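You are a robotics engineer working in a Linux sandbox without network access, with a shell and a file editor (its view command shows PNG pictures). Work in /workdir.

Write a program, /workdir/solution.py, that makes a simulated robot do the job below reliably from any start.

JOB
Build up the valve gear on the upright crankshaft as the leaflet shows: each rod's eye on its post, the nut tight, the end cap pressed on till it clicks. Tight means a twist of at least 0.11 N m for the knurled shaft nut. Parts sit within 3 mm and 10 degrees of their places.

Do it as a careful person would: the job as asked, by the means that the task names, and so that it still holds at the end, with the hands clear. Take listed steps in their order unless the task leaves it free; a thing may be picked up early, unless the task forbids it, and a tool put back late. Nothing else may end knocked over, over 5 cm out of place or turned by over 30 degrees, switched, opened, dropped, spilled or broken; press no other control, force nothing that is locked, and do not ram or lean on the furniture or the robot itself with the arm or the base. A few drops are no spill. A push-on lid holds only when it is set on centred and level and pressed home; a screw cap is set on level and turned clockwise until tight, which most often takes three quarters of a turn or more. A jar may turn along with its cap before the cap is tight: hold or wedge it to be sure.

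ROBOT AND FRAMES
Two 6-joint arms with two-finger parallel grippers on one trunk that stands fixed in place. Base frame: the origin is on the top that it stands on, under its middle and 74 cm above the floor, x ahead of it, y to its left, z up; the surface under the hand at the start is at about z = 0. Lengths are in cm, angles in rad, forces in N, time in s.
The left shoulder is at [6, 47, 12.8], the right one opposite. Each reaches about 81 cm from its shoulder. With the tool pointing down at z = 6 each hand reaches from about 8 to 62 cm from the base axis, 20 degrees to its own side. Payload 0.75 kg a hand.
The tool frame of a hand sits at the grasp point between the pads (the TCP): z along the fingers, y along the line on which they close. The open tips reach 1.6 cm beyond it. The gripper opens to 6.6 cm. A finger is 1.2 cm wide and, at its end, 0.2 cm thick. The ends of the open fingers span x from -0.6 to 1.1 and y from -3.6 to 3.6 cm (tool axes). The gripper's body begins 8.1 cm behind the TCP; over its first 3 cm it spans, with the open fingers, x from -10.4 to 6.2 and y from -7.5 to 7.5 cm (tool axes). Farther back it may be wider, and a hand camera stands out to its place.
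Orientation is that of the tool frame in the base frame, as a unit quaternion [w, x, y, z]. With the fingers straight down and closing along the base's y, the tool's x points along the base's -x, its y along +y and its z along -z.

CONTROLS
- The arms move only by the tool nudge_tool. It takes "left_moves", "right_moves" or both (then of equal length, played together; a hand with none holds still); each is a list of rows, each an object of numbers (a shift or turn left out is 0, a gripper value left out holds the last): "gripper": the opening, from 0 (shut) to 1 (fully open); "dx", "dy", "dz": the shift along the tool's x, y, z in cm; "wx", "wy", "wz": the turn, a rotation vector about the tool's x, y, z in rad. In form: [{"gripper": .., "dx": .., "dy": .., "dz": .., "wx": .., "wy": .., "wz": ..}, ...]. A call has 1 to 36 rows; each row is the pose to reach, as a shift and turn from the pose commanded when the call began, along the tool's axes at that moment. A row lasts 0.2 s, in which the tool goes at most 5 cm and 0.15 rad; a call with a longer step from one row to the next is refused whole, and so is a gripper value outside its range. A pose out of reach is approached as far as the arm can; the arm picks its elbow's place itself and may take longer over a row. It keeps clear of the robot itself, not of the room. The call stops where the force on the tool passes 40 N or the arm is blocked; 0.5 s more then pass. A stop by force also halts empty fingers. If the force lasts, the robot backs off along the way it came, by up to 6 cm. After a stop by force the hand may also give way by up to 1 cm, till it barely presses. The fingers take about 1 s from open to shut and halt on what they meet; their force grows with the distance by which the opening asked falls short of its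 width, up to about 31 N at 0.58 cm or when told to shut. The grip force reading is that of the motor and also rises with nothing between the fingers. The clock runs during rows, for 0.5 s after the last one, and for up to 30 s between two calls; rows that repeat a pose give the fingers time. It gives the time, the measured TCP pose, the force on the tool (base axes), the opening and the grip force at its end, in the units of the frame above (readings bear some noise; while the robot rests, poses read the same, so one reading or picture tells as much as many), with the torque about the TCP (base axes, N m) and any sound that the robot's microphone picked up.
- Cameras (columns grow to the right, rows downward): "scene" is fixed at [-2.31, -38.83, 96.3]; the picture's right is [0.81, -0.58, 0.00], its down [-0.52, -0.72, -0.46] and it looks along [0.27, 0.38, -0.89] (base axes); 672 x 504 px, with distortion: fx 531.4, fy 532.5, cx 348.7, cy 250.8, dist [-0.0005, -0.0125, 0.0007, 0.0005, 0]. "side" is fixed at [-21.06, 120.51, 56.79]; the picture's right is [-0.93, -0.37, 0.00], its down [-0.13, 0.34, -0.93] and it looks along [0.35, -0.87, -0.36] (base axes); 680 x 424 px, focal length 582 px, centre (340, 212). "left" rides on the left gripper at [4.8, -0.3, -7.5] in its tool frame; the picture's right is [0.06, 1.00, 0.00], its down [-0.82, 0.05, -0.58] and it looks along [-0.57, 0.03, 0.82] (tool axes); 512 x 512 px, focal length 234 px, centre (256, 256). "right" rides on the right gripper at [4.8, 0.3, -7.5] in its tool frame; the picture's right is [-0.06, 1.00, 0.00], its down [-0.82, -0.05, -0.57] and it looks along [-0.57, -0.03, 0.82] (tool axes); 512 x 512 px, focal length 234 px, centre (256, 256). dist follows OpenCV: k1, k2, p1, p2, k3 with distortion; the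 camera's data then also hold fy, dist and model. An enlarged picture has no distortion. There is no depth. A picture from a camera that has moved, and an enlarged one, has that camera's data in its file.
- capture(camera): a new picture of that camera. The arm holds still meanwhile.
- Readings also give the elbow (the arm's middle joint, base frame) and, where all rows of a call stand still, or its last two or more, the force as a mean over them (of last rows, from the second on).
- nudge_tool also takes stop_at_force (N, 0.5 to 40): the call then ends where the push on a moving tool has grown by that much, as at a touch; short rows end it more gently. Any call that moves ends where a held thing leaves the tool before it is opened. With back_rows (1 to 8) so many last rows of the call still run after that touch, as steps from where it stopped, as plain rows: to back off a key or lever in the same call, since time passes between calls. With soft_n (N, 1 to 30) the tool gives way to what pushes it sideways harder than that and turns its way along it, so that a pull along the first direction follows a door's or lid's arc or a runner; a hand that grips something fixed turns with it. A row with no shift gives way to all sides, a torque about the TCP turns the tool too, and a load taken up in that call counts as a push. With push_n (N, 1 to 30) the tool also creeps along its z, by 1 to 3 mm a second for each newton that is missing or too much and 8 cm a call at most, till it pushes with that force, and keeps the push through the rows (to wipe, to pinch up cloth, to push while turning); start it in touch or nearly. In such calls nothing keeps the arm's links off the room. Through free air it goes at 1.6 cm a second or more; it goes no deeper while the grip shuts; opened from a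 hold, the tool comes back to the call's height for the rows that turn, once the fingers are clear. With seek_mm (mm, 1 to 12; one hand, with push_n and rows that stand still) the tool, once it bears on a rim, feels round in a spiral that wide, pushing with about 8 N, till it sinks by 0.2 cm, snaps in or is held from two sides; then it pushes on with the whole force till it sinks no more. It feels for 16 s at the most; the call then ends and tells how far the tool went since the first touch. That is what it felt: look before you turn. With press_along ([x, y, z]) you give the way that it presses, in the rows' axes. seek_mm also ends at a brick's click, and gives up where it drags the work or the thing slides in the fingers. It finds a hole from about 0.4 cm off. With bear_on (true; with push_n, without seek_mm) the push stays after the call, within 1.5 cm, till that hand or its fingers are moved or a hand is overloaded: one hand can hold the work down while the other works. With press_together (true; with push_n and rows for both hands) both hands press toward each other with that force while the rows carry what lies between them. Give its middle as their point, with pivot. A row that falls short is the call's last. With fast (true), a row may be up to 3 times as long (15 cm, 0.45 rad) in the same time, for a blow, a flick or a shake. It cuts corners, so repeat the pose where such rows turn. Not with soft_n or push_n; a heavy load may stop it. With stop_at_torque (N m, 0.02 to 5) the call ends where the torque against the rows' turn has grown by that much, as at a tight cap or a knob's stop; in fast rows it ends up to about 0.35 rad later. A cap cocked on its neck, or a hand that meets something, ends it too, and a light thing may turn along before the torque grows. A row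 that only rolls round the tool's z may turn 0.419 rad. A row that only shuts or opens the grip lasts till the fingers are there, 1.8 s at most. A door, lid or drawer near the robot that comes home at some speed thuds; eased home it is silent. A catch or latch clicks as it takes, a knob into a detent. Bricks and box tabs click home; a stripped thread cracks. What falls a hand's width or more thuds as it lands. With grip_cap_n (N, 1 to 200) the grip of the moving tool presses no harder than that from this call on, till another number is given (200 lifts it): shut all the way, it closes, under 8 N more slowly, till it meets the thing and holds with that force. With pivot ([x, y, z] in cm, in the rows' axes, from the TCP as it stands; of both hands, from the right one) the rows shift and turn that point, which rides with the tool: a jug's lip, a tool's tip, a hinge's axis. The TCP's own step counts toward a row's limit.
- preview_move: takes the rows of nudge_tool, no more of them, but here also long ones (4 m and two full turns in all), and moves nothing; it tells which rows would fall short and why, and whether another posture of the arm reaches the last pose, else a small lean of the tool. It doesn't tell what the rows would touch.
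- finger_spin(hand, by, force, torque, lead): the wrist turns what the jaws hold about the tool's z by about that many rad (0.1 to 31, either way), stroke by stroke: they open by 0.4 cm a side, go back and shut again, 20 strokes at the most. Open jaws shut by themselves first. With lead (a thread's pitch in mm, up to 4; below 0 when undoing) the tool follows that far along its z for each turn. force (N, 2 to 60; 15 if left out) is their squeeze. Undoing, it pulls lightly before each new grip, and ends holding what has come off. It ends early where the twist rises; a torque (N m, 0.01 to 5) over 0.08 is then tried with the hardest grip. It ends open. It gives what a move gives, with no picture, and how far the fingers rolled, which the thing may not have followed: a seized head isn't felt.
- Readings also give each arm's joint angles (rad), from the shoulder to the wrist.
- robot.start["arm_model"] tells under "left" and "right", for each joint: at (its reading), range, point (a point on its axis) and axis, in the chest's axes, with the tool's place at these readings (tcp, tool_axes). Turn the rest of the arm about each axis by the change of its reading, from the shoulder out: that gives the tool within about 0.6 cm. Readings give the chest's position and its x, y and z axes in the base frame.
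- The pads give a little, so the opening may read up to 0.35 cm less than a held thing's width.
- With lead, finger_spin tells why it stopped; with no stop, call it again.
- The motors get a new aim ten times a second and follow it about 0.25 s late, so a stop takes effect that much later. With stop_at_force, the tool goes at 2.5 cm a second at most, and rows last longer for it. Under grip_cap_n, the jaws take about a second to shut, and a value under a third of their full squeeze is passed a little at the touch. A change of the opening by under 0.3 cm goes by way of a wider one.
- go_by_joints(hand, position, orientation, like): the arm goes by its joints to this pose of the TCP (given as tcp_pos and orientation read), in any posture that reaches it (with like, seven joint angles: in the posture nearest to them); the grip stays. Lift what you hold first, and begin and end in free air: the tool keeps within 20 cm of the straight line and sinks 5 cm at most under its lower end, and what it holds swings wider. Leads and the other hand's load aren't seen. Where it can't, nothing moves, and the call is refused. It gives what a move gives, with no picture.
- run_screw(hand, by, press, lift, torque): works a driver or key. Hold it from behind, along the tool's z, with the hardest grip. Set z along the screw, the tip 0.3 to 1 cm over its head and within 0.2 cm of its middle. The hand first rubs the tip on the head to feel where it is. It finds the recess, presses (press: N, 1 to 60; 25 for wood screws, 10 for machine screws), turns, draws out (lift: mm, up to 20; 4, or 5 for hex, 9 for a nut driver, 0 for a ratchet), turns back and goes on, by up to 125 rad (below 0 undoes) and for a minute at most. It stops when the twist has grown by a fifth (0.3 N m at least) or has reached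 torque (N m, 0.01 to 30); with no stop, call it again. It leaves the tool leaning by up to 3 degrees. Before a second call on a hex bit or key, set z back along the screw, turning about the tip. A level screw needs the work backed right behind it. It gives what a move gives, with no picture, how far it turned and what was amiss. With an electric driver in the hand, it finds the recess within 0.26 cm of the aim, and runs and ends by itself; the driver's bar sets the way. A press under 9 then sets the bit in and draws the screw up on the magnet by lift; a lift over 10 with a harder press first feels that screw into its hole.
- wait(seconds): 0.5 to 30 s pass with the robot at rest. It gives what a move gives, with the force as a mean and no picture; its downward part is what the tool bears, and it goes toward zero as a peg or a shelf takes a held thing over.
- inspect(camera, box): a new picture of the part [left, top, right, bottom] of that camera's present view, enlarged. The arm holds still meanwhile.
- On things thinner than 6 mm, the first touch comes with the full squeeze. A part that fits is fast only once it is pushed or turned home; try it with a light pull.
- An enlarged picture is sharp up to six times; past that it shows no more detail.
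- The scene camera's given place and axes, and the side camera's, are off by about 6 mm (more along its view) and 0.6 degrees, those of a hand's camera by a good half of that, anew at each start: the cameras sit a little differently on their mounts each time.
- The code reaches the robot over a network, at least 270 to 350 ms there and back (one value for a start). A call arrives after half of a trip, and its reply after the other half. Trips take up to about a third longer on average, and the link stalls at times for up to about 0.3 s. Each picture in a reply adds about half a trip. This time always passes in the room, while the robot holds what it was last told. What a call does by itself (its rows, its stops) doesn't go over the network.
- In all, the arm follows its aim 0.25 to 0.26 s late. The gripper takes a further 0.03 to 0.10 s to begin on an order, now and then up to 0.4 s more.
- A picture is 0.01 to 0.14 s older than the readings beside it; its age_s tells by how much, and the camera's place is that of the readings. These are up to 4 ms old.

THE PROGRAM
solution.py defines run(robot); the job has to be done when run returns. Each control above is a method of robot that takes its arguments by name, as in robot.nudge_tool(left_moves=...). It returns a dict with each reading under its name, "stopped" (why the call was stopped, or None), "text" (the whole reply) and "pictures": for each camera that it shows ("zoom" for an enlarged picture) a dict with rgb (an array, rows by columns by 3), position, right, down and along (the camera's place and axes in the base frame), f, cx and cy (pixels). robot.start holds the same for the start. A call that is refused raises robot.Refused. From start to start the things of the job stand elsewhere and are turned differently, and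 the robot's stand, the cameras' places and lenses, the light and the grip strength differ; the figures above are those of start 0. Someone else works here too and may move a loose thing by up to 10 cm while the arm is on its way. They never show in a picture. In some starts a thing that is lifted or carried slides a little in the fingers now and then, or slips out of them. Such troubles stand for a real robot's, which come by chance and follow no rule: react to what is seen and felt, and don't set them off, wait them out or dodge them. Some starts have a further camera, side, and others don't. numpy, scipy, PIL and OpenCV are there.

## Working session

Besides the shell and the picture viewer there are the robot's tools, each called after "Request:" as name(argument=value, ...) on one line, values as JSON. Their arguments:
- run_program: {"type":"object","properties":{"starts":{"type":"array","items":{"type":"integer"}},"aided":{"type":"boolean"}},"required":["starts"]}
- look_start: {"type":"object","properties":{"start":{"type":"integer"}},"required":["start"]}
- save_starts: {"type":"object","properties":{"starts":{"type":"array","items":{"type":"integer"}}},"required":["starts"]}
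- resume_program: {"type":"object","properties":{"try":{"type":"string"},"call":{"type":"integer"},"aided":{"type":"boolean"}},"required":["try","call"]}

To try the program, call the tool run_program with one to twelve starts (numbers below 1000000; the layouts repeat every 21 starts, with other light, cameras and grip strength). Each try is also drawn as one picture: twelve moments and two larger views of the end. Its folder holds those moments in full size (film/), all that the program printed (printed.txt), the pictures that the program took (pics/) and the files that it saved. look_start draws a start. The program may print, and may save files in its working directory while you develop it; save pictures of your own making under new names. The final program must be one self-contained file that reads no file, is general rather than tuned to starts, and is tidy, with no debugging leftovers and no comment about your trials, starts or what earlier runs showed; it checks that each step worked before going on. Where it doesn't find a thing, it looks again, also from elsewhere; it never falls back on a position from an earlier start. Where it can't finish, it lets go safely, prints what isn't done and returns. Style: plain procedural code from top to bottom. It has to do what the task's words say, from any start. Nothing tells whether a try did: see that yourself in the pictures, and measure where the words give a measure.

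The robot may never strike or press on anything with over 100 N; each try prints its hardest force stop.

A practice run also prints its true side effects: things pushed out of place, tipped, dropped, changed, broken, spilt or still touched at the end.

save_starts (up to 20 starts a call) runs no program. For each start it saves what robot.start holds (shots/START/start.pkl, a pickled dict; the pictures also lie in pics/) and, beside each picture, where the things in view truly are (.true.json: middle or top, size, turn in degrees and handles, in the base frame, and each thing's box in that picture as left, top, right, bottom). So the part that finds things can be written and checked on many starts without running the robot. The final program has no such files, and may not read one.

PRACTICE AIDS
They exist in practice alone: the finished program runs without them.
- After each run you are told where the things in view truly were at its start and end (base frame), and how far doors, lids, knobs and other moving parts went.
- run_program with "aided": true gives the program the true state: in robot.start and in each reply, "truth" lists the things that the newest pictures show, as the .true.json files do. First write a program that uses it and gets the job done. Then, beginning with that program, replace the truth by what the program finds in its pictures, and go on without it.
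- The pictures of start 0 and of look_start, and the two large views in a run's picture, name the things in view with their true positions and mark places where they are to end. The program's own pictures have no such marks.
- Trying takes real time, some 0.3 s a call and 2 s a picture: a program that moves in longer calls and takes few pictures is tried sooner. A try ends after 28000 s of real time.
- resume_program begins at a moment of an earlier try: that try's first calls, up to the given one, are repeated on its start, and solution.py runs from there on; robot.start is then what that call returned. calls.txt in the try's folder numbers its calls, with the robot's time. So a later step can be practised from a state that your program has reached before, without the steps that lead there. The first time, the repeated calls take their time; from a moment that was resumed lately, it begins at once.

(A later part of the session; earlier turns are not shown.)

Request:
run_program(starts=[218,219,220,221,222,223,305,307,35,39,28,31], aided=true)

```text
start 218: the program ran to its end; ended at 1720 s after 892 calls; force stops 0; side effects: gear astern was dropped, not set down; gear astern rod was dropped, not set down; gear ahead rod was dropped, not set down; picture: runs/024_start218/film.png
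truly, at the start (base frame, cm): bronze bearing bush middle [42.2, 8.5, 0.6], turned -108.0 degrees; bright eccentric sheave middle [14.4, 30.4, 0.6], turned -15.0 degrees; bronze strap rod middle [18.7, 15.8, 0.5], turned 99.0 degrees; black eccentric sheave middle [55.3, 20.8, 0.6], turned -90.0 degrees; bronze strap rod middle [44.2, 16.6, 0.5], turned -92.0 degrees; flanged steel collar middle [35.1, -19.6, 1.0], turned 170.0 degrees; brass pump sheave middle [20.2, -4.1, 0.6], turned 179.0 degrees; green pump rod middle [39.4, 38.2, 0.9], turned 61.0 degrees; flanged steel collar middle [28.0, -16.7, 1.0], turned -97.0 degrees; solid flywheel middle [31.4, -32.0, 0.7], turned 65.0 degrees; black drive coupling middle [46.0, 1.4, 0.5], turned 119.0 degrees; knurled shaft nut middle [41.4, -23.7, 1.0], turned 119.0 degrees; domed end cap middle [13.7, -6.8, 0.8], turned -80.0 degrees; crankshaft stand middle [30.5, 9.5, 9.8], turned -90.0 degrees; shallow grey tray middle [36.1, -16.2, 0.7], turned -87.0 degrees; shallow red tray middle [35.0, 35.5, 0.7], turned -90.0 degrees
truly, at the end (base frame, cm): bronze bearing bush middle [29.0, 9.5, 8.6], turned -108.0 degrees; bright eccentric sheave middle [29.0, 9.9, 9.8], turned -90.0 degrees; bronze strap rod middle [29.0, 6.1, 11.1], turned -90.0 degrees; black eccentric sheave middle [29.0, 9.1, 11.0], turned -90.0 degrees; bronze strap rod middle [29.0, 12.9, 9.9], turned 90.0 degrees; flanged steel collar middle [29.0, 9.5, 14.5], turned -152.0 degrees; brass pump sheave middle [29.4, 9.5, 13.3], turned -91.0 degrees; green pump rod middle [31.8, 9.5, 13.4], turned 0.0 degrees; flanged steel collar middle [29.0, 9.5, 12.2], turned -52.0 degrees; solid flywheel middle [29.0, 9.5, 15.7], turned -90.0 degrees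; black drive coupling middle [29.0, 9.5, 16.9], turned -90.0 degrees; knurled shaft nut middle [29.0, 9.5, 18.1], turned -106.0 degrees; domed end cap middle [29.0, 9.5, 19.7], turned -111.0 degrees; shallow red tray middle [35.0, 35.5, 0.7], turned -90.0 degrees; yellow duster middle [56.2, 42.4, 1.9], its own corners [[65.4, 48.7, 1.5], [64.7, 38.0, 0.3], [45.4, 36.5, 0.6], [60.3, 52.4, 1.5]], 30% lying open; blue sock middle [40.0, 56.9, 0.3], its own corners (two of the hem, then the upper outer ends) [[21.9, 61.3, 0.6], [39.4, 48.5, 0.2], [59.4, 58.4, 0.3], [55.7, 65.0, 0.6]], the middle of its top edge [37.2, 58.1, 0.2], 100% lying open
wall 2552 cpu 328

start 219: the program ran to its end; ended at 1786 s after 950 calls; force stops 0; side effects: gear tip is still touched; picture: runs/024_start219/film.png
truly, at the start (base frame, cm): bronze bearing bush middle [19.6, 22.8, 0.6], turned 132.0 degrees; bright eccentric sheave middle [8.4, 34.3, 0.6], turned -97.0 degrees; bronze strap rod middle [28.0, 38.7, 0.9], turned -90.0 degrees; black eccentric sheave middle [55.3, 15.6, 0.6], turned -175.0 degrees; bronze strap rod middle [35.0, 38.7, 0.9], turned -90.0 degrees; flanged steel collar middle [17.9, 8.2, 0.6], turned -51.0 degrees; brass pump sheave middle [47.7, 2.9, 0.6], turned 15.0 degrees; green pump rod middle [42.0, 39.4, 0.9], turned -90.0 degrees; flanged steel collar middle [45.4, 15.2, 0.6], turned -40.0 degrees; solid flywheel middle [41.6, -12.7, 1.1], turned 92.0 degrees; black drive coupling middle [11.3, -2.0, 0.5], turned -180.0 degrees; knurled shaft nut middle [34.8, -12.6, 1.0], turned -155.0 degrees; domed end cap middle [9.7, -23.2, 0.8], turned 63.0 degrees; crankshaft stand middle [30.5, 9.5, 9.8], turned -90.0 degrees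; shallow grey tray middle [35.0, -16.5, 0.7], turned -90.0 degrees; shallow red tray middle [35.0, 35.5, 0.7], turned -90.0 degrees
truly, at the end (base frame, cm): bronze bearing bush middle [29.0, 9.5, 8.6], turned 152.0 degrees; bright eccentric sheave middle [29.0, 9.9, 9.8], turned -92.0 degrees; bronze strap rod middle [29.0, 12.9, 9.9], turned 90.0 degrees; black eccentric sheave middle [29.0, 9.1, 11.0], turned -90.0 degrees; bronze strap rod middle [29.0, 6.1, 11.1], turned -90.0 degrees; flanged steel collar middle [29.0, 9.5, 12.2], turned -42.0 degrees; brass pump sheave middle [29.4, 9.5, 13.3], turned -90.0 degrees; green pump rod middle [31.7, 9.5, 13.4], turned 0.0 degrees; flanged steel collar middle [29.0, 9.5, 14.5], turned -67.0 degrees; solid flywheel middle [29.0, 9.5, 15.7], turned -91.0 degrees; black drive coupling middle [29.0, 9.5, 16.9], turned -90.0 degrees; knurled shaft nut middle [29.0, 9.5, 18.1], turned 176.0 degrees; domed end cap middle [21.9, -4.0, 19.5], turned 29.0 degrees; crankshaft stand middle [30.5, 9.5, 9.8], turned -90.0 degrees; shallow grey tray middle [35.0, -16.5, 0.7], turned -90.0 degrees; valve gear leaflet middle [62.5, -12.9, 13.3], turned -92.0 degrees
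CRASH  File "/workdir/dev/core.py", line 203, in command
    reply = state["robot"].nudge_tool(**{hand + "_moves": rows}, **options)
  File "/workdir/dev/harness.py", line 15, in g
    if s.n>s.limit: raise SystemExit('call limit')
                    ^^^^^^^^^^^^^^^^^^^^^^^^^^^^^^
SystemExit: call limit
wall 2475 cpu 244

start 220: the program ran to its end; ended at 1137 s after 557 calls; force stops 0; side effects: none; picture: runs/024_start220/film.png
truly, at the start (base frame, cm): bronze bearing bush middle [39.7, 23.6, 1.0], turned -35.0 degrees; bright eccentric sheave middle [42.4, 13.6, 1.1], turned 6.0 degrees; bronze strap rod middle [34.3, 14.9, 0.9], turned 57.0 degrees; black eccentric sheave middle [37.3, 5.8, 1.0], turned -40.0 degrees; bronze strap rod middle [13.0, 5.8, 0.5], turned -68.0 degrees; flanged steel collar middle [39.6, -30.3, 1.0], turned -92.0 degrees; brass pump sheave middle [19.0, -5.6, 0.6], turned -66.0 degrees; green pump rod middle [14.4, 22.0, 0.5], turned 157.0 degrees; flanged steel collar middle [34.2, -30.7, 1.0], turned 91.0 degrees; solid flywheel middle [7.5, -23.6, 0.7], turned -36.0 degrees; black drive coupling middle [44.9, -12.3, 0.5], turned 96.0 degrees; knurled shaft nut middle [41.6, -36.1, 1.0], turned -153.0 degrees; domed end cap middle [20.5, -21.1, 0.8], turned 82.0 degrees; shallow red tray middle [35.0, 15.5, 0.7], turned -90.0 degrees; crankshaft stand middle [30.5, -10.5, 9.8], turned -90.0 degrees; shallow grey tray middle [35.3, -37.5, 0.7], turned -88.0 degrees
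truly, at the end (base frame, cm): bronze bearing bush middle [29.0, -10.5, 8.6], turned -27.0 degrees; bright eccentric sheave middle [29.0, -10.1, 9.8], turned -90.0 degrees; bronze strap rod middle [29.0, -13.9, 11.1], turned -90.0 degrees; black eccentric sheave middle [29.0, -10.9, 11.0], turned -89.0 degrees; bronze strap rod middle [29.0, -7.1, 9.9], turned 90.0 degrees; flanged steel collar middle [39.6, -30.3, 1.0], turned -92.0 degrees; brass pump sheave middle [29.4, -10.5, 13.3], turned -91.0 degrees; green pump rod middle [18.6, -9.3, 1.8], turned -134.0 degrees; flanged steel collar middle [29.0, -10.5, 12.2], turned 119.0 degrees; solid flywheel middle [7.5, -23.6, 0.7], turned -36.0 degrees; black drive coupling middle [44.9, -12.3, 0.5], turned 96.0 degrees; knurled shaft nut middle [41.6, -36.1, 1.0], turned -153.0 degrees; domed end cap middle [20.5, -21.1, 0.8], turned 82.0 degrees; blue sock middle [40.0, 37.0, 0.3], its own corners (two of the hem, then the upper outer ends) [[21.9, 41.3, 0.6], [39.4, 28.5, 0.2], [59.4, 38.4, 0.3], [55.6, 45.0, 0.6]], the middle of its top edge [37.2, 38.1, 0.2], 100% lying open; shallow grey tray middle [35.3, -37.5, 0.7], turned -88.0 degrees; valve gear leaflet middle [60.2, -27.8, 13.3], turned -85.0 degrees
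wall 1417 cpu 163

start 221: the program ran to its end; ended at 1657 s after 884 calls; force stops 0; side effects: gear coupling is still touched; gear astern was dropped, not set down; gear wheel was dropped, not set down; gear ahead was dropped, not set down; gear pump was dropped, not set down; picture: runs/024_start221/film.png
truly, at the start (base frame, cm): bronze bearing bush middle [36.3, 4.5, 0.6], turned -173.0 degrees; bright eccentric sheave middle [14.0, 18.0, 0.6], turned 174.0 degrees; bronze strap rod middle [13.4, 26.1, 0.5], turned 174.0 degrees; black eccentric sheave middle [53.4, 25.7, 0.6], turned 114.0 degrees; bronze strap rod middle [25.9, 39.2, 0.9], turned 42.0 degrees; flanged steel collar middle [13.8, -23.5, 0.6], turned -124.0 degrees; brass pump sheave middle [13.9, -30.8, 0.6], turned -154.0 degrees; green pump rod middle [38.8, 19.2, 0.5], turned 4.0 degrees; flanged steel collar middle [30.0, -9.1, 1.0], turned -136.0 degrees; solid flywheel middle [37.8, -12.8, 1.1], turned 0.0 degrees; black drive coupling middle [14.8, -2.5, 0.5], turned -161.0 degrees; knurled shaft nut middle [22.5, -19.3, 1.0], turned 48.0 degrees; domed end cap middle [16.4, 3.1, 0.8], turned -20.0 degrees; crankshaft stand middle [25.5, 9.5, 9.8], turned -90.0 degrees; shallow grey tray middle [30.0, -16.5, 0.7], turned -90.0 degrees; valve gear leaflet middle [56.3, -8.8, 13.3], turned -85.0 degrees
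truly, at the end (base frame, cm): bronze bearing bush middle [24.0, 9.5, 8.6], turned 33.0 degrees; bright eccentric sheave middle [24.0, 9.9, 9.8], turned -87.0 degrees; bronze strap rod middle [24.0, 12.9, 9.9], turned 90.0 degrees; black eccentric sheave middle [24.0, 9.1, 11.0], turned -90.0 degrees; bronze strap rod middle [24.0, 6.1, 11.1], turned -90.0 degrees; flanged steel collar middle [24.0, 9.5, 12.2], turned 178.0 degrees; brass pump sheave middle [24.4, 9.5, 13.3], turned -89.0 degrees; green pump rod middle [26.8, 9.5, 13.4], turned 0.0 degrees; flanged steel collar middle [24.0, 9.5, 14.5], turned 101.0 degrees; solid flywheel middle [24.0, 9.5, 15.7], turned -90.0 degrees; black drive coupling middle [40.1, 37.3, 23.6], turned -67.0 degrees; knurled shaft nut middle [22.5, -19.3, 1.0], turned 48.0 degrees; domed end cap middle [16.3, 3.7, 0.8], turned -25.0 degrees; yellow duster middle [51.2, 42.5, 1.9], its own corners [[60.4, 48.7, 1.5], [59.6, 38.0, 0.3], [40.5, 36.5, 0.6], [55.3, 52.5, 1.5]], 30% lying open; shallow red tray middle [30.0, 35.6, 0.7], turned -90.0 degrees; blue sock middle [35.0, 57.0, 0.3], its own corners (two of the hem, then the upper outer ends) [[16.9, 61.3, 0.6], [34.3, 48.5, 0.2], [54.4, 58.4, 0.3], [50.6, 65.0, 0.6]], the middle of its top edge [32.2, 58.1, 0.2], 100% lying open
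wall 2211 cpu 251

start 222: the program ran to its end; ended at 2262 s after 950 calls; force stops 0; side effects: gear astern was dropped, not set down; gear pump was dropped, not set down; gear ahead was dropped, not set down; picture: runs/024_start222/film.png
truly, at the start (base frame, cm): bronze bearing bush middle [40.7, 19.0, 0.6], turned 166.0 degrees; bright eccentric sheave middle [17.1, 23.7, 0.6], turned 32.0 degrees; bronze strap rod middle [28.0, 38.7, 0.9], turned -90.0 degrees; black eccentric sheave middle [38.7, 45.0, 1.1], turned 110.0 degrees; bronze strap rod middle [37.0, 37.2, 0.9], turned -19.0 degrees; flanged steel collar middle [33.6, -13.6, 1.0], turned 63.0 degrees; brass pump sheave middle [42.0, 12.1, 0.6], turned 3.0 degrees; green pump rod middle [54.1, 18.9, 0.5], turned -175.0 degrees; flanged steel collar middle [11.0, -2.2, 0.6], turned -112.0 degrees; solid flywheel middle [42.7, -0.5, 0.7], turned 94.0 degrees; black drive coupling middle [41.3, -26.4, 0.9], turned -117.0 degrees; knurled shaft nut middle [22.2, -23.8, 0.6], turned 22.0 degrees; domed end cap middle [29.4, -18.4, 1.2], turned 11.0 degrees; crankshaft stand middle [30.5, 9.5, 9.8], turned -90.0 degrees; shallow grey tray middle [35.0, -16.5, 0.7], turned -90.0 degrees; valve gear leaflet middle [58.8, -8.4, 13.3], turned -89.0 degrees
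truly, at the end (base frame, cm): bronze bearing bush middle [29.0, 9.5, 8.6], turned -150.0 degrees; bright eccentric sheave middle [29.0, 9.9, 9.8], turned -91.0 degrees; bronze strap rod middle [29.0, 12.9, 9.9], turned 90.0 degrees; black eccentric sheave middle [29.0, 9.1, 11.0], turned -90.0 degrees; bronze strap rod middle [29.0, 6.0, 11.1], turned -90.0 degrees; flanged steel collar middle [29.0, 9.5, 12.2], turned -130.0 degrees; brass pump sheave middle [29.4, 9.5, 13.3], turned -90.0 degrees; green pump rod middle [31.8, 9.5, 13.4], turned 0.0 degrees; flanged steel collar middle [29.0, 9.5, 14.5], turned -26.0 degrees; solid flywheel middle [33.0, -2.3, 3.1], turned 92.0 degrees; black drive coupling middle [41.3, -26.4, 0.9], turned -117.0 degrees; knurled shaft nut middle [22.2, -23.8, 0.6], turned 22.0 degrees; domed end cap middle [29.4, -18.4, 1.2], turned 11.0 degrees; shallow grey tray middle [35.0, -16.5, 0.7], turned -90.0 degrees; crankshaft stand middle [30.5, 9.5, 9.8], turned -90.0 degrees; valve gear leaflet middle [58.8, -8.4, 13.3], turned -89.0 degrees
CRASH ()))
                                              ^^^^^^^^^^^^^^^^^^^^^^^^^^^^^^^^^^^^^^^^^^^^^^^^^^^^^^^^^^^^^^^^^^^^^^^^^^^
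  File "/workdir/dev/harness.py", line 15, in g
    if s.n>s.limit: raise SystemExit('call limit')
                    ^^^^^^^^^^^^^^^^^^^^^^^^^^^^^^
SystemExit: call limit
wall 3140 cpu 791

start 223: the program ran to its end; ended at 1854 s after 950 calls; force stops 0; side effects: gear ahead rod was dropped, not set down; gear wheel was dropped, not set down; gear pump was dropped, not set down; gear ahead was dropped, not set down; picture: runs/024_start223/film.png
truly, at the start (base frame, cm): bronze bearing bush middle [55.1, 19.0, 0.6], turned -55.0 degrees; bright eccentric sheave middle [21.2, 43.2, 0.6], turned 11.0 degrees; bronze strap rod middle [19.3, 33.5, 0.5], turned -88.0 degrees; black eccentric sheave middle [34.7, 25.6, 1.0], turned 2.0 degrees; bronze strap rod middle [35.0, 38.7, 0.9], turned -90.0 degrees; flanged steel collar middle [43.8, -0.1, 0.6], turned -117.0 degrees; brass pump sheave middle [40.2, -32.4, 0.6], turned 70.0 degrees; green pump rod middle [44.1, 10.8, 0.5], turned 71.0 degrees; flanged steel collar middle [28.2, -17.9, 1.0], turned 85.0 degrees; solid flywheel middle [40.8, -17.3, 1.1], turned -90.0 degrees; black drive coupling middle [43.7, -26.4, 0.9], turned 128.0 degrees; knurled shaft nut middle [19.9, -35.5, 0.6], turned -23.0 degrees; domed end cap middle [38.2, -26.9, 1.2], turned 26.0 degrees; crankshaft stand middle [30.5, 9.5, 9.8], turned -90.0 degrees; shallow grey tray middle [35.0, -16.5, 0.7], turned -90.0 degrees; shallow red tray middle [35.0, 35.5, 0.7], turned -90.0 degrees
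truly, at the end (base frame, cm): bronze bearing bush middle [29.0, 9.5, 8.6], turned -71.0 degrees; bright eccentric sheave middle [29.0, 9.9, 9.8], turned -89.0 degrees; bronze strap rod middle [29.0, 6.0, 11.1], turned -90.0 degrees; black eccentric sheave middle [29.0, 9.1, 11.0], turned -89.0 degrees; bronze strap rod middle [29.0, 12.9, 9.9], turned 90.0 degrees; flanged steel collar middle [29.0, 9.5, 14.5], turned -119.0 degrees; brass pump sheave middle [29.4, 9.5, 13.3], turned -90.0 degrees; green pump rod middle [31.8, 9.5, 13.4], turned 0.0 degrees; flanged steel collar middle [29.0, 9.5, 12.2], turned 112.0 degrees; solid flywheel middle [29.0, 9.5, 15.7], turned -90.0 degrees; black drive coupling middle [29.0, 9.5, 16.9], turned -90.0 degrees; knurled shaft nut middle [29.0, 9.5, 18.1], turned -122.0 degrees; domed end cap middle [13.4, 0.2, 0.8], turned -31.0 degrees; crankshaft stand middle [30.5, 9.5, 9.8], turned -90.0 degrees; shallow red tray middle [35.0, 35.5, 0.7], turned -90.0 degrees; shallow grey tray middle [35.0, -16.5, 0.7], turned -90.0 degrees
CRASH f, y + half])["pictures"]["zoom"]
           ~~~~~~~~~~~~~~~~~~~~~~^^^^^^^^^^^^^^^^^^^^^^^^^^^^^^^^^^^^^^^^^^^^^^^^^^^^^^^^^^^
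  File "/workdir/dev/harness.py", line 15, in g
    if s.n>s.limit: raise SystemExit('call limit')
                    ^^^^^^^^^^^^^^^^^^^^^^^^^^^^^^
SystemExit: call limit
wall 2508 cpu 265

start 305: the program ran to its end; ended at 1308 s after 708 calls; force stops 0; side effects: none; picture: runs/024_start305/film.png
truly, at the start (base frame, cm): bronze bearing bush middle [36.3, 4.5, 0.6], turned -173.0 degrees; bright eccentric sheave middle [14.0, 18.0, 0.6], turned 174.0 degrees; bronze strap rod middle [13.5, 26.1, 0.5], turned 174.0 degrees; black eccentric sheave middle [53.4, 25.7, 0.6], turned 114.0 degrees; bronze strap rod middle [26.0, 39.2, 0.9], turned 42.0 degrees; flanged steel collar middle [13.8, -23.5, 0.6], turned -124.0 degrees; brass pump sheave middle [13.9, -30.8, 0.6], turned -155.0 degrees; green pump rod middle [38.8, 19.2, 0.5], turned 4.0 degrees; flanged steel collar middle [30.0, -9.1, 1.0], turned -136.0 degrees; solid flywheel middle [37.8, -12.8, 1.1], turned -1.0 degrees; black drive coupling middle [14.8, -2.5, 0.5], turned -161.0 degrees; knurled shaft nut middle [22.5, -19.3, 1.0], turned 48.0 degrees; domed end cap middle [16.4, 3.1, 0.8], turned -21.0 degrees; crankshaft stand middle [25.5, 9.5, 9.8], turned -90.0 degrees; shallow grey tray middle [30.0, -16.5, 0.7], turned -90.0 degrees; valve gear leaflet middle [56.3, -8.8, 13.3], turned -85.0 degrees
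truly, at the end (base frame, cm): bright eccentric sheave middle [24.0, 9.9, 9.8], turned -92.0 degrees; bronze strap rod middle [24.0, 6.0, 11.1], turned -90.0 degrees; black eccentric sheave middle [24.0, 9.1, 11.0], turned -90.0 degrees; bronze strap rod middle [24.0, 12.9, 9.9], turned 90.0 degrees; flanged steel collar middle [24.0, 9.5, 12.2], turned -167.0 degrees; brass pump sheave middle [24.4, 9.5, 13.3], turned -90.0 degrees; green pump rod middle [26.7, 9.5, 13.4], turned 0.0 degrees; flanged steel collar middle [24.0, 9.5, 14.5], turned -83.0 degrees; solid flywheel middle [24.0, 9.5, 15.7], turned -90.0 degrees; black drive coupling middle [24.0, 9.5, 16.9], turned -89.0 degrees; knurled shaft nut middle [24.0, 9.5, 18.1], turned 143.0 degrees; domed end cap middle [24.0, 9.5, 19.7], turned 46.0 degrees; yellow duster middle [51.2, 42.4, 1.9], its own corners [[60.4, 48.7, 1.5], [59.7, 38.0, 0.3], [40.4, 36.5, 0.6], [55.3, 52.4, 1.5]], 30% lying open; shallow red tray middle [30.0, 35.5, 0.7], turned -90.0 degrees; blue sock middle [35.0, 56.9, 0.3], its own corners (two of the hem, then the upper outer ends) [[16.9, 61.3, 0.6], [34.4, 48.5, 0.2], [54.4, 58.4, 0.3], [50.7, 65.0, 0.6]], the middle of its top edge [32.2, 58.1, 0.2], 100% lying open; shallow grey tray middle [30.0, -16.5, 0.7], turned -90.0 degrees
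wall 2020 cpu 173

start 307: the program ran to its end; ended at 1749 s after 950 calls; force stops 0; side effects: gear tip is still touched; picture: runs/024_start307/film.png
truly, at the start (base frame, cm): bronze bearing bush middle [55.1, 19.0, 0.6], turned -55.0 degrees; bright eccentric sheave middle [21.2, 43.2, 0.6], turned 11.0 degrees; bronze strap rod middle [19.3, 33.5, 0.5], turned -88.0 degrees; black eccentric sheave middle [34.7, 25.6, 1.0], turned 2.0 degrees; bronze strap rod middle [35.0, 38.7, 0.9], turned -90.0 degrees; flanged steel collar middle [43.8, -0.1, 0.6], turned -117.0 degrees; brass pump sheave middle [40.2, -32.4, 0.6], turned 70.0 degrees; green pump rod middle [44.1, 10.8, 0.5], turned 71.0 degrees; flanged steel collar middle [28.2, -17.9, 1.0], turned 85.0 degrees; solid flywheel middle [40.8, -17.3, 1.1], turned -90.0 degrees; black drive coupling middle [43.7, -26.4, 0.9], turned 128.0 degrees; knurled shaft nut middle [19.9, -35.5, 0.6], turned -23.0 degrees; domed end cap middle [38.2, -26.9, 1.2], turned 26.0 degrees; crankshaft stand middle [30.5, 9.5, 9.8], turned -90.0 degrees; shallow grey tray middle [35.0, -16.5, 0.7], turned -90.0 degrees; valve gear leaflet middle [61.2, -12.6, 13.3], turned -88.0 degrees
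truly, at the end (base frame, cm): bronze bearing bush middle [29.0, 9.5, 8.6], turned -63.0 degrees; bright eccentric sheave middle [29.0, 9.9, 9.8], turned -89.0 degrees; bronze strap rod middle [29.0, 6.1, 11.1], turned -90.0 degrees; black eccentric sheave middle [29.0, 9.1, 11.0], turned -92.0 degrees; bronze strap rod middle [29.0, 12.9, 9.9], turned 90.0 degrees; flanged steel collar middle [29.0, 9.5, 14.5], turned -56.0 degrees; brass pump sheave middle [29.4, 9.5, 13.3], turned -88.0 degrees; green pump rod middle [31.7, 9.6, 13.4], turned 0.0 degrees; flanged steel collar middle [29.0, 9.5, 12.2], turned 51.0 degrees; solid flywheel middle [29.0, 9.5, 15.7], turned 91.0 degrees; black drive coupling middle [29.0, 9.5, 16.9], turned -90.0 degrees; knurled shaft nut middle [29.0, 9.5, 18.1], turned 29.0 degrees; domed end cap middle [38.3, -27.0, 1.2], turned 25.0 degrees; shallow grey tray middle [35.0, -16.6, 0.7], turned -90.0 degrees; shallow red tray middle [35.0, 35.5, 0.7], turned -90.0 degrees; valve gear leaflet middle [61.2, -12.6, 13.3], turned -88.0 degrees
CRASH  File "/workdir/dev/core.py", line 203, in command
    reply = state["robot"].nudge_tool(**{hand + "_moves": rows}, **options)
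  File "/workdir/dev/harness.py", line 15, in g
    if s.n>s.limit: raise SystemExit('call limit')
                    ^^^^^^^^^^^^^^^^^^^^^^^^^^^^^^
SystemExit: call limit
wall 2501 cpu 251

start 35: the program ran to its end; ended at 1069 s after 575 calls; force stops 0; side effects: none; picture: runs/024_start35/film.png
truly, at the start (base frame, cm): bronze bearing bush middle [45.2, -4.0, 0.6], turned 8.0 degrees; bright eccentric sheave middle [37.2, 18.2, 1.0], turned 83.0 degrees; bronze strap rod middle [16.2, 25.1, 0.5], turned -172.0 degrees; black eccentric sheave middle [10.0, 13.7, 0.6], turned 156.0 degrees; bronze strap rod middle [35.0, 28.7, 0.9], turned -90.0 degrees; flanged steel collar middle [10.1, -21.8, 0.6], turned -116.0 degrees; brass pump sheave middle [46.8, 2.6, 0.6], turned -126.0 degrees; green pump rod middle [42.0, 29.4, 0.9], turned -90.0 degrees; flanged steel collar middle [31.1, -17.0, 1.0], turned -123.0 degrees; solid flywheel middle [14.3, 0.7, 0.7], turned 47.0 degrees; black drive coupling middle [9.4, -35.3, 0.5], turned 68.0 degrees; knurled shaft nut middle [37.8, -17.8, 1.0], turned -84.0 degrees; domed end cap middle [39.4, -10.1, 0.8], turned -174.0 degrees; crankshaft stand middle [30.5, -0.5, 9.8], turned -90.0 degrees; shallow red tray middle [35.0, 25.5, 0.7], turned -90.0 degrees; shallow grey tray middle [36.3, -25.7, 0.7], turned -89.0 degrees
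truly, at the end (base frame, cm): bronze bearing bush middle [29.0, -0.5, 8.6], turned 145.0 degrees; bright eccentric sheave middle [29.0, -0.1, 9.8], turned -91.0 degrees; bronze strap rod middle [29.1, -3.9, 11.1], turned -90.0 degrees; black eccentric sheave middle [29.0, -0.9, 11.0], turned -90.0 degrees; bronze strap rod middle [29.0, 2.9, 9.9], turned 90.0 degrees; flanged steel collar middle [29.0, -0.5, 12.2], turned -133.0 degrees; brass pump sheave middle [29.4, -0.5, 13.3], turned -91.0 degrees; green pump rod middle [31.7, -0.5, 13.4], turned 0.0 degrees; flanged steel collar middle [29.0, -0.5, 14.5], turned -127.0 degrees; solid flywheel middle [29.0, -0.5, 15.7], turned -90.0 degrees; black drive coupling middle [29.0, -0.5, 16.9], turned -90.0 degrees; knurled shaft nut middle [29.0, -0.5, 18.1], turned -123.0 degrees; domed end cap middle [29.0, -0.5, 19.7], turned -98.0 degrees; blue sock middle [40.0, 47.0, 0.3], its own corners (two of the hem, then the upper outer ends) [[21.9, 51.3, 0.6], [39.3, 38.5, 0.2], [59.4, 48.4, 0.3], [55.6, 55.0, 0.6]], the middle of its top edge [37.2, 48.1, 0.2], 100% lying open; shallow grey tray middle [36.3, -25.7, 0.7], turned -89.0 degrees; shallow red tray middle [35.0, 25.5, 0.7], turned -90.0 degrees
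wall 1656 cpu 106

start 39: the program ran to its end; ended at 595 s after 286 calls; force stops 0; side effects: none; picture: runs/024_start39/film.png
truly, at the start (base frame, cm): bronze bearing bush middle [43.0, 18.5, 0.6], turned -178.0 degrees; bright eccentric sheave middle [43.5, 3.5, 0.6], turned -157.0 degrees; bronze strap rod middle [57.8, 21.7, 0.5], turned 10.0 degrees; black eccentric sheave middle [46.4, 10.3, 0.6], turned -54.0 degrees; bronze strap rod middle [26.7, 38.9, 0.9], turned -58.0 degrees; flanged steel collar middle [42.7, -24.7, 1.0], turned 26.0 degrees; brass pump sheave middle [19.4, 2.8, 0.6], turned 78.0 degrees; green pump rod middle [39.5, 38.2, 0.9], turned -94.0 degrees; flanged steel collar middle [33.1, -16.9, 1.0], turned -118.0 degrees; solid flywheel middle [36.7, -36.5, 0.7], turned -105.0 degrees; black drive coupling middle [32.4, -26.4, 0.9], turned 16.0 degrees; knurled shaft nut middle [18.1, -25.9, 0.6], turned -76.0 degrees; domed end cap middle [47.0, -1.4, 0.8], turned -42.0 degrees; crankshaft stand middle [30.5, 9.5, 9.8], turned -90.0 degrees; shallow grey tray middle [35.0, -16.5, 0.7], turned -90.0 degrees; shallow red tray middle [32.3, 34.8, 0.7], turned -94.0 degrees
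truly, at the end (base frame, cm): bright eccentric sheave middle [29.0, 9.9, 9.8], turned -89.0 degrees; bronze strap rod middle [65.3, 19.2, 0.5], turned 7.0 degrees; black eccentric sheave middle [29.0, 9.1, 11.0], turned -90.0 degrees; bronze strap rod middle [29.0, 13.0, 9.9], turned 90.0 degrees; flanged steel collar middle [42.7, -24.7, 1.0], turned 26.0 degrees; brass pump sheave middle [19.4, 2.8, 0.6], turned 78.0 degrees; green pump rod middle [39.5, 38.2, 0.9], turned -94.0 degrees; flanged steel collar middle [33.1, -16.9, 1.0], turned -118.0 degrees; solid flywheel middle [36.7, -36.5, 0.7], turned -105.0 degrees; black drive coupling middle [32.4, -26.4, 0.9], turned 16.0 degrees; knurled shaft nut middle [18.1, -25.9, 0.6], turned -76.0 degrees; domed end cap middle [47.0, -1.4, 0.8], turned -42.0 degrees; shallow red tray middle [32.3, 34.8, 0.7], turned -94.0 degrees; yellow duster middle [56.2, 42.5, 1.9], its own corners [[65.4, 48.7, 1.5], [64.6, 38.0, 0.3], [45.4, 36.5, 0.5], [60.3, 52.5, 1.5]], 30% lying open; blue sock middle [40.0, 57.0, 0.3], its own corners (two of the hem, then the upper outer ends) [[21.9, 61.3, 0.6], [39.3, 48.5, 0.2], [59.4, 58.4, 0.3], [55.6, 65.0, 0.6]], the middle of its top edge [37.2, 58.1, 0.2], 100% lying open; shallow grey tray middle [35.0, -16.5, 0.7], turned -90.0 degrees
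wall 870 cpu 129

start 28: the program ran to its end; ended at 1231 s after 648 calls; force stops 0; side effects: none; picture: runs/024_start28/film.png
truly, at the start (base frame, cm): bronze bearing bush middle [15.2, 5.2, 0.6], turned 35.0 degrees; bright eccentric sheave middle [45.3, 11.4, 0.6], turned -48.0 degrees; bronze strap rod middle [12.4, 15.9, 0.5], turned -171.0 degrees; black eccentric sheave middle [38.3, 27.4, 1.0], turned 85.0 degrees; bronze strap rod middle [29.5, 36.4, 0.9], turned -110.0 degrees; flanged steel collar middle [35.5, -11.4, 1.0], turned 145.0 degrees; brass pump sheave middle [45.2, 1.6, 0.6], turned -148.0 degrees; green pump rod middle [42.0, 39.4, 0.9], turned -90.0 degrees; flanged steel collar middle [42.5, -33.3, 0.6], turned -110.0 degrees; solid flywheel middle [29.4, -25.3, 1.1], turned -7.0 degrees; black drive coupling middle [25.9, -33.2, 0.5], turned -138.0 degrees; knurled shaft nut middle [12.4, -2.1, 0.6], turned 135.0 degrees; domed end cap middle [39.3, -23.2, 1.2], turned 151.0 degrees; shallow grey tray middle [35.0, -16.5, 0.7], turned -90.0 degrees; crankshaft stand middle [30.5, 9.5, 9.8], turned -90.0 degrees; valve gear leaflet middle [61.8, -8.6, 13.3], turned -88.0 degrees
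truly, at the end (base frame, cm): bronze bearing bush middle [29.0, 9.5, 8.6], turned 136.0 degrees; bright eccentric sheave middle [29.0, 9.9, 9.8], turned -95.0 degrees; bronze strap rod middle [29.0, 6.1, 11.1], turned -90.0 degrees; black eccentric sheave middle [29.0, 9.1, 11.0], turned -90.0 degrees; bronze strap rod middle [29.0, 12.9, 9.9], turned 90.0 degrees; flanged steel collar middle [29.0, 9.5, 14.5], turned 53.0 degrees; brass pump sheave middle [29.4, 9.5, 13.3], turned -90.0 degrees; green pump rod middle [31.8, 9.5, 13.4], turned 0.0 degrees; flanged steel collar middle [29.0, 9.5, 12.2], turned -46.0 degrees; solid flywheel middle [29.0, 9.5, 15.7], turned -91.0 degrees; black drive coupling middle [29.0, 9.5, 16.9], turned -90.0 degrees; knurled shaft nut middle [29.0, 9.5, 18.1], turned 165.0 degrees; domed end cap middle [29.0, 9.5, 19.7], turned 12.0 degrees; shallow red tray middle [35.0, 35.5, 0.7], turned -90.0 degrees; yellow duster middle [56.2, 42.5, 1.9], its own corners [[65.4, 48.7, 1.5], [64.6, 38.0, 0.3], [45.4, 36.5, 0.6], [60.3, 52.5, 1.5]], 30% lying open; blue sock middle [40.0, 57.0, 0.3], its own corners (two of the hem, then the upper outer ends) [[21.9, 61.3, 0.6], [39.3, 48.5, 0.2], [59.4, 58.4, 0.3], [55.6, 65.0, 0.6]], the middle of its top edge [37.2, 58.1, 0.2], 100% lying open
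wall 1816 cpu 129

start 31: the program ran to its end; ended at 1107 s after 582 calls; force stops 0; side effects: none; picture: runs/024_start31/film.png
truly, at the start (base frame, cm): bronze bearing bush middle [39.7, 23.6, 1.0], turned -35.0 degrees; bright eccentric sheave middle [42.4, 13.6, 1.1], turned 6.0 degrees; bronze strap rod middle [34.3, 14.8, 0.9], turned 57.0 degrees; black eccentric sheave middle [37.3, 5.7, 1.0], turned -40.0 degrees; bronze strap rod middle [13.0, 5.8, 0.5], turned -68.0 degrees; flanged steel collar middle [39.6, -30.3, 1.0], turned -92.0 degrees; brass pump sheave middle [19.0, -5.6, 0.6], turned -66.0 degrees; green pump rod middle [14.4, 22.0, 0.5], turned 157.0 degrees; flanged steel collar middle [34.2, -30.7, 1.0], turned 91.0 degrees; solid flywheel middle [7.5, -23.6, 0.7], turned -36.0 degrees; black drive coupling middle [44.9, -12.3, 0.5], turned 96.0 degrees; knurled shaft nut middle [41.6, -36.2, 1.0], turned -153.0 degrees; domed end cap middle [20.5, -21.1, 0.8], turned 82.0 degrees; shallow red tray middle [35.0, 15.5, 0.7], turned -90.0 degrees; crankshaft stand middle [30.5, -10.5, 9.8], turned -90.0 degrees; shallow grey tray middle [35.3, -37.6, 0.7], turned -88.0 degrees
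truly, at the end (base frame, cm): bronze bearing bush middle [29.0, -10.5, 8.6], turned 158.0 degrees; bright eccentric sheave middle [29.0, -10.1, 9.8], turned -91.0 degrees; bronze strap rod middle [29.0, -13.9, 11.1], turned -90.0 degrees; black eccentric sheave middle [29.0, -10.9, 11.0], turned -90.0 degrees; bronze strap rod middle [29.0, -7.1, 9.9], turned 90.0 degrees; flanged steel collar middle [29.0, -10.5, 12.2], turned -60.0 degrees; brass pump sheave middle [29.4, -10.5, 13.3], turned -90.0 degrees; green pump rod middle [31.7, -10.5, 13.4], turned 0.0 degrees; flanged steel collar middle [29.0, -10.5, 14.5], turned 118.0 degrees; solid flywheel middle [29.0, -10.5, 15.7], turned -90.0 degrees; black drive coupling middle [29.0, -10.5, 16.9], turned -90.0 degrees; knurled shaft nut middle [29.0, -10.5, 18.1], turned -65.0 degrees; domed end cap middle [29.0, -10.5, 19.7], turned 36.0 degrees; shallow grey tray middle [35.3, -37.6, 0.7], turned -88.0 degrees; blue sock middle [40.0, 36.9, 0.3], its own corners (two of the hem, then the upper outer ends) [[21.9, 41.3, 0.6], [39.4, 28.5, 0.2], [59.4, 38.4, 0.3], [55.7, 45.0, 0.6]], the middle of its top edge [37.2, 38.1, 0.2], 100% lying open; valve gear leaflet middle [60.2, -27.8, 13.3], turned -85.0 degrees
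wall 1566 cpu 84
```

```bash
cd /workdir; ls runs | grep 024; F='DROP|TROUBLE|GONE|UNREACH|MOVED|REFUSED|Not done|shaft |Traceback|set down|take |DONE'; cat runs/024_start39/out.txt | cut -c1-220 | tail -80
```

```text
024_start218
024_start219
024_start220
024_start221
024_start222
024_start223
024_start28
024_start305
024_start307
024_start31
024_start35
024_start39
[17] misfits [0. 5. 8. 2. 2. 8. 1. 0. 0.]
[19] sight right 0.83
[19] misfits [0. 5. 8. 1. 2. 8. 1. 0. 1. 1.]
[21] sight right 0.83
[21] misfits [0. 5. 8. 1. 2. 8. 1. 0. 2. 2. 1.]
[24] sight right 0.80
[24] misfits [0. 5. 8. 1. 2. 8. 1. 0. 2. 2. 2. 3.]
[27] sight right 0.82
[27] misfits [0. 5. 8. 1. 3. 9. 1. 0. 2. 3. 4. 2. 3.]
[27] stand [29.331  9.402  0.   ] -0.008587372947598445
[58] loose [('nut', 0.97), ('flywheel', 1.15), ('coupling', 0.85), ('collar', 1.0), ('collar', 0.91), ('brass sheave', 0.78), ('cap', 0.45), ('black sheave', 0.72), ('bush', 0.91), ('bronze rod', 0.68), ('black sheave', 
[58] CHECKPOINT step0 call 58 t 152.4
[60] look bush 0.87 [-0.088 -0.125 -0.265 -0.003  0.005 -0.   ]
[60] take bush left direct True [43.365 18.261  0.014] tilt 0.00 lean 0.00 gap 1.00 
[63] at grasp [ 0.12  -0.016 -0.036] True
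[64] width 2.48 25.2
[68] held bush 0.80 [-0.053 -0.06   0.083 -0.009  0.002  0.001]
[69] stand  0.81 [ 0.018 -0.062 -0.009 -0.002  0.003  0.   ]
[73] peck 19.65 [0 0 0] [ 0.196 -0.234 18.855] [-3.2, 3.3, 0.6]
[80] peck 17.1 [0 0 0] [ 0.047 -0.035 16.271] [-3.6, 6.2, 1.2]
[82] bottom [ 0.021 -0.049  2.267] [1.5, -0.2, 2.0]
[84] seat bush 0.84 [ 0.03   0.026  0.021 -0.002 -0.001  0.   ]
[85] DONE 0 bush
[85] CHECKPOINT step1 call 85 t 205.1
[89] look brass sheave 0.81 [-0.091 -0.004  0.045  0.001 -0.004  0.2  ]
[94] look black sheave 0.80 [ 0.081 -0.029 -0.195  0.011 -0.003 -0.031]
[97] look bright sheave 0.82 [-0.368  0.27   0.007  0.004 -0.003  3.066]
[97] take bright sheave left direct True [43.414  3.035  0.029] tilt 0.00 lean 0.00 gap 1.00 
[101] at grasp [-0.006 -0.079 -0.162] True
[102] width 2.7 25.2
[104] TROUBLE the left arm was stopped: stopped in row 1 (left hand): the held thing left the tool; the commanded pose is now the measured one
[107] LOST bright sheave [43.319  3.236  4.322] 0.0 [([43.2, 3.7, 0.6], -155.0, 0)]
[112] stand  0.83 [ 0.075 -0.077  0.005 -0.003  0.003 -0.001]
[116] posture bright sheave 0.72 0.01
[116] look bright sheave 0.83 [ 0.132 -0.028 -0.074 -0.003 -0.002 -0.043]
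[117] take bright sheave left direct True [43.111  3.267  0.007] tilt 0.00 lean 0.00 gap 1.00 [([43.2, 3.7, 0.6], -155.0, 0)]
[121] at grasp [-0.011  0.097  0.008] True
[122] width 2.7 25.0
[126] held bright sheave 0.83 [ 0.054 -0.044  0.013  0.004  0.006 -0.031]
[127] stand  0.83 [ 0.01  -0.057 -0.009 -0.003  0.003  0.   ]
[129] peck 19.65 [0 0 0] [ 0.112 -0.117 19.004] [0.1, 0.4, 2.5]
[132] peck 17.1 [0 0 0] [ 0.052 -0.064 16.539] [-0.6, 2.8, 3.4]
[135] bottom [ 0.051 -0.017  0.899] [0.8, 0.2, 3.3]
[137] seat bright sheave 0.83 [ 0.054 -0.03  -0.04   0.005  0.012 -0.026]
[138] DONE 1 bright sheave
[138] CHECKPOINT step2 call 138 t 298.5
[141] look bronze rod 0.82 [ 0.087  0.068  0.114  0.007 -0.    -0.002]
[142] take bronze rod left direct True [25.635 41.264  0.348] tilt 0.00 lean 0.00 gap 1.00 [([57.8, 21.7, 0.5], 10.0, 0), ([26.7, 38.9, 0.9], -58.0, 0)]
[149] at grasp [ 0.037 -0.029  0.075] True
[150] width 1.02 24.7
[154] held bronze rod 0.84 [-0.046 -0.008 -0.02   0.003 -0.011  0.005]
[155] stand  0.82 [-0.018 -0.051  0.026 -0.001  0.002  0.003]
[157] held bronze rod 0.84 [-0.    -0.002 -0.005 -0.001 -0.     0.   ]
[160] peck 10.6 [0 0 0] [-0.031 -0.007  9.58 ] [-1.6, 1.1, 0.0]
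[160] bottom [-0.031 -0.007  0.18 ] [-1.6, 1.1, 0.0]
[162] seat bronze rod 0.78 [-0.018  0.016  0.046  0.009 -0.014  0.004]
[163] DONE 2 bronze rod
[163] CHECKPOINT step3 call 163 t 342.1
[167] posture black sheave 0.79 0.01
[167] look black sheave 0.81 [-0.015  0.059  0.02   0.012 -0.001  0.007]
[168] take black sheave left direct True [46.508 10.414 -0.002] tilt 0.00 lean 0.00 gap 1.00 [([46.4, 10.3, 0.6], -54.0, 0)]
[175] at grasp [-0.01  -0.091 -0.018] True
[176] width 2.68 24.9
[180] held black sheave 0.85 [-0.001 -0.003  0.006  0.009  0.    -0.016]
[181] stand  0.83 [ 0.041 -0.067 -0.035 -0.002  0.002 -0.001]
[184] peck 19.65 [0 0 0] [ 0.007 -0.069 18.731] [-6.3, 7.2, -4.6]
[188] peck 17.1 [0 0 0] [ 0.039 -0.057 16.312] [-4.6, 6.2, -0.4]
[191] bottom [ 0.049 -0.073 -0.001] [-0.7, -0.2, 15.0]
[193] seat black sheave 0.84 [ 0.046 -0.056  0.005  0.002 -0.001  0.002]
[194] DONE 3 black sheave
[194] CHECKPOINT step4 call 194 t 395.3
[197] look bronze rod 0.81 [-0.125 -0.009  0.005 -0.     0.01  -0.005]
[198] take bronze rod left direct False [55.144 20.827  0.134] tilt 0.00 lean 0.45 gap 1.00 [([57.8, 21.7, 0.5], 10.0, 0), ([29.0, 13.0, 9.9], 90.0, 0)]
[203] at grasp [0.012 0.006 0.099] True
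[204] width 0.0 19.4
[204] TROUBLE the fingers did not close on the bronze rod
[210] UNREACHABLE bronze rod [62.605 18.45   0.202]
[212] UNREACHABLE bronze rod [62.587 18.519  0.021]
[285] TROUBLE the bronze rod is not found within reach
[285] Not done, because the bronze rod is not found within reach: bronze rod, collar, brass sheave, green rod, collar, flywheel, coupling, nut, cap.
```

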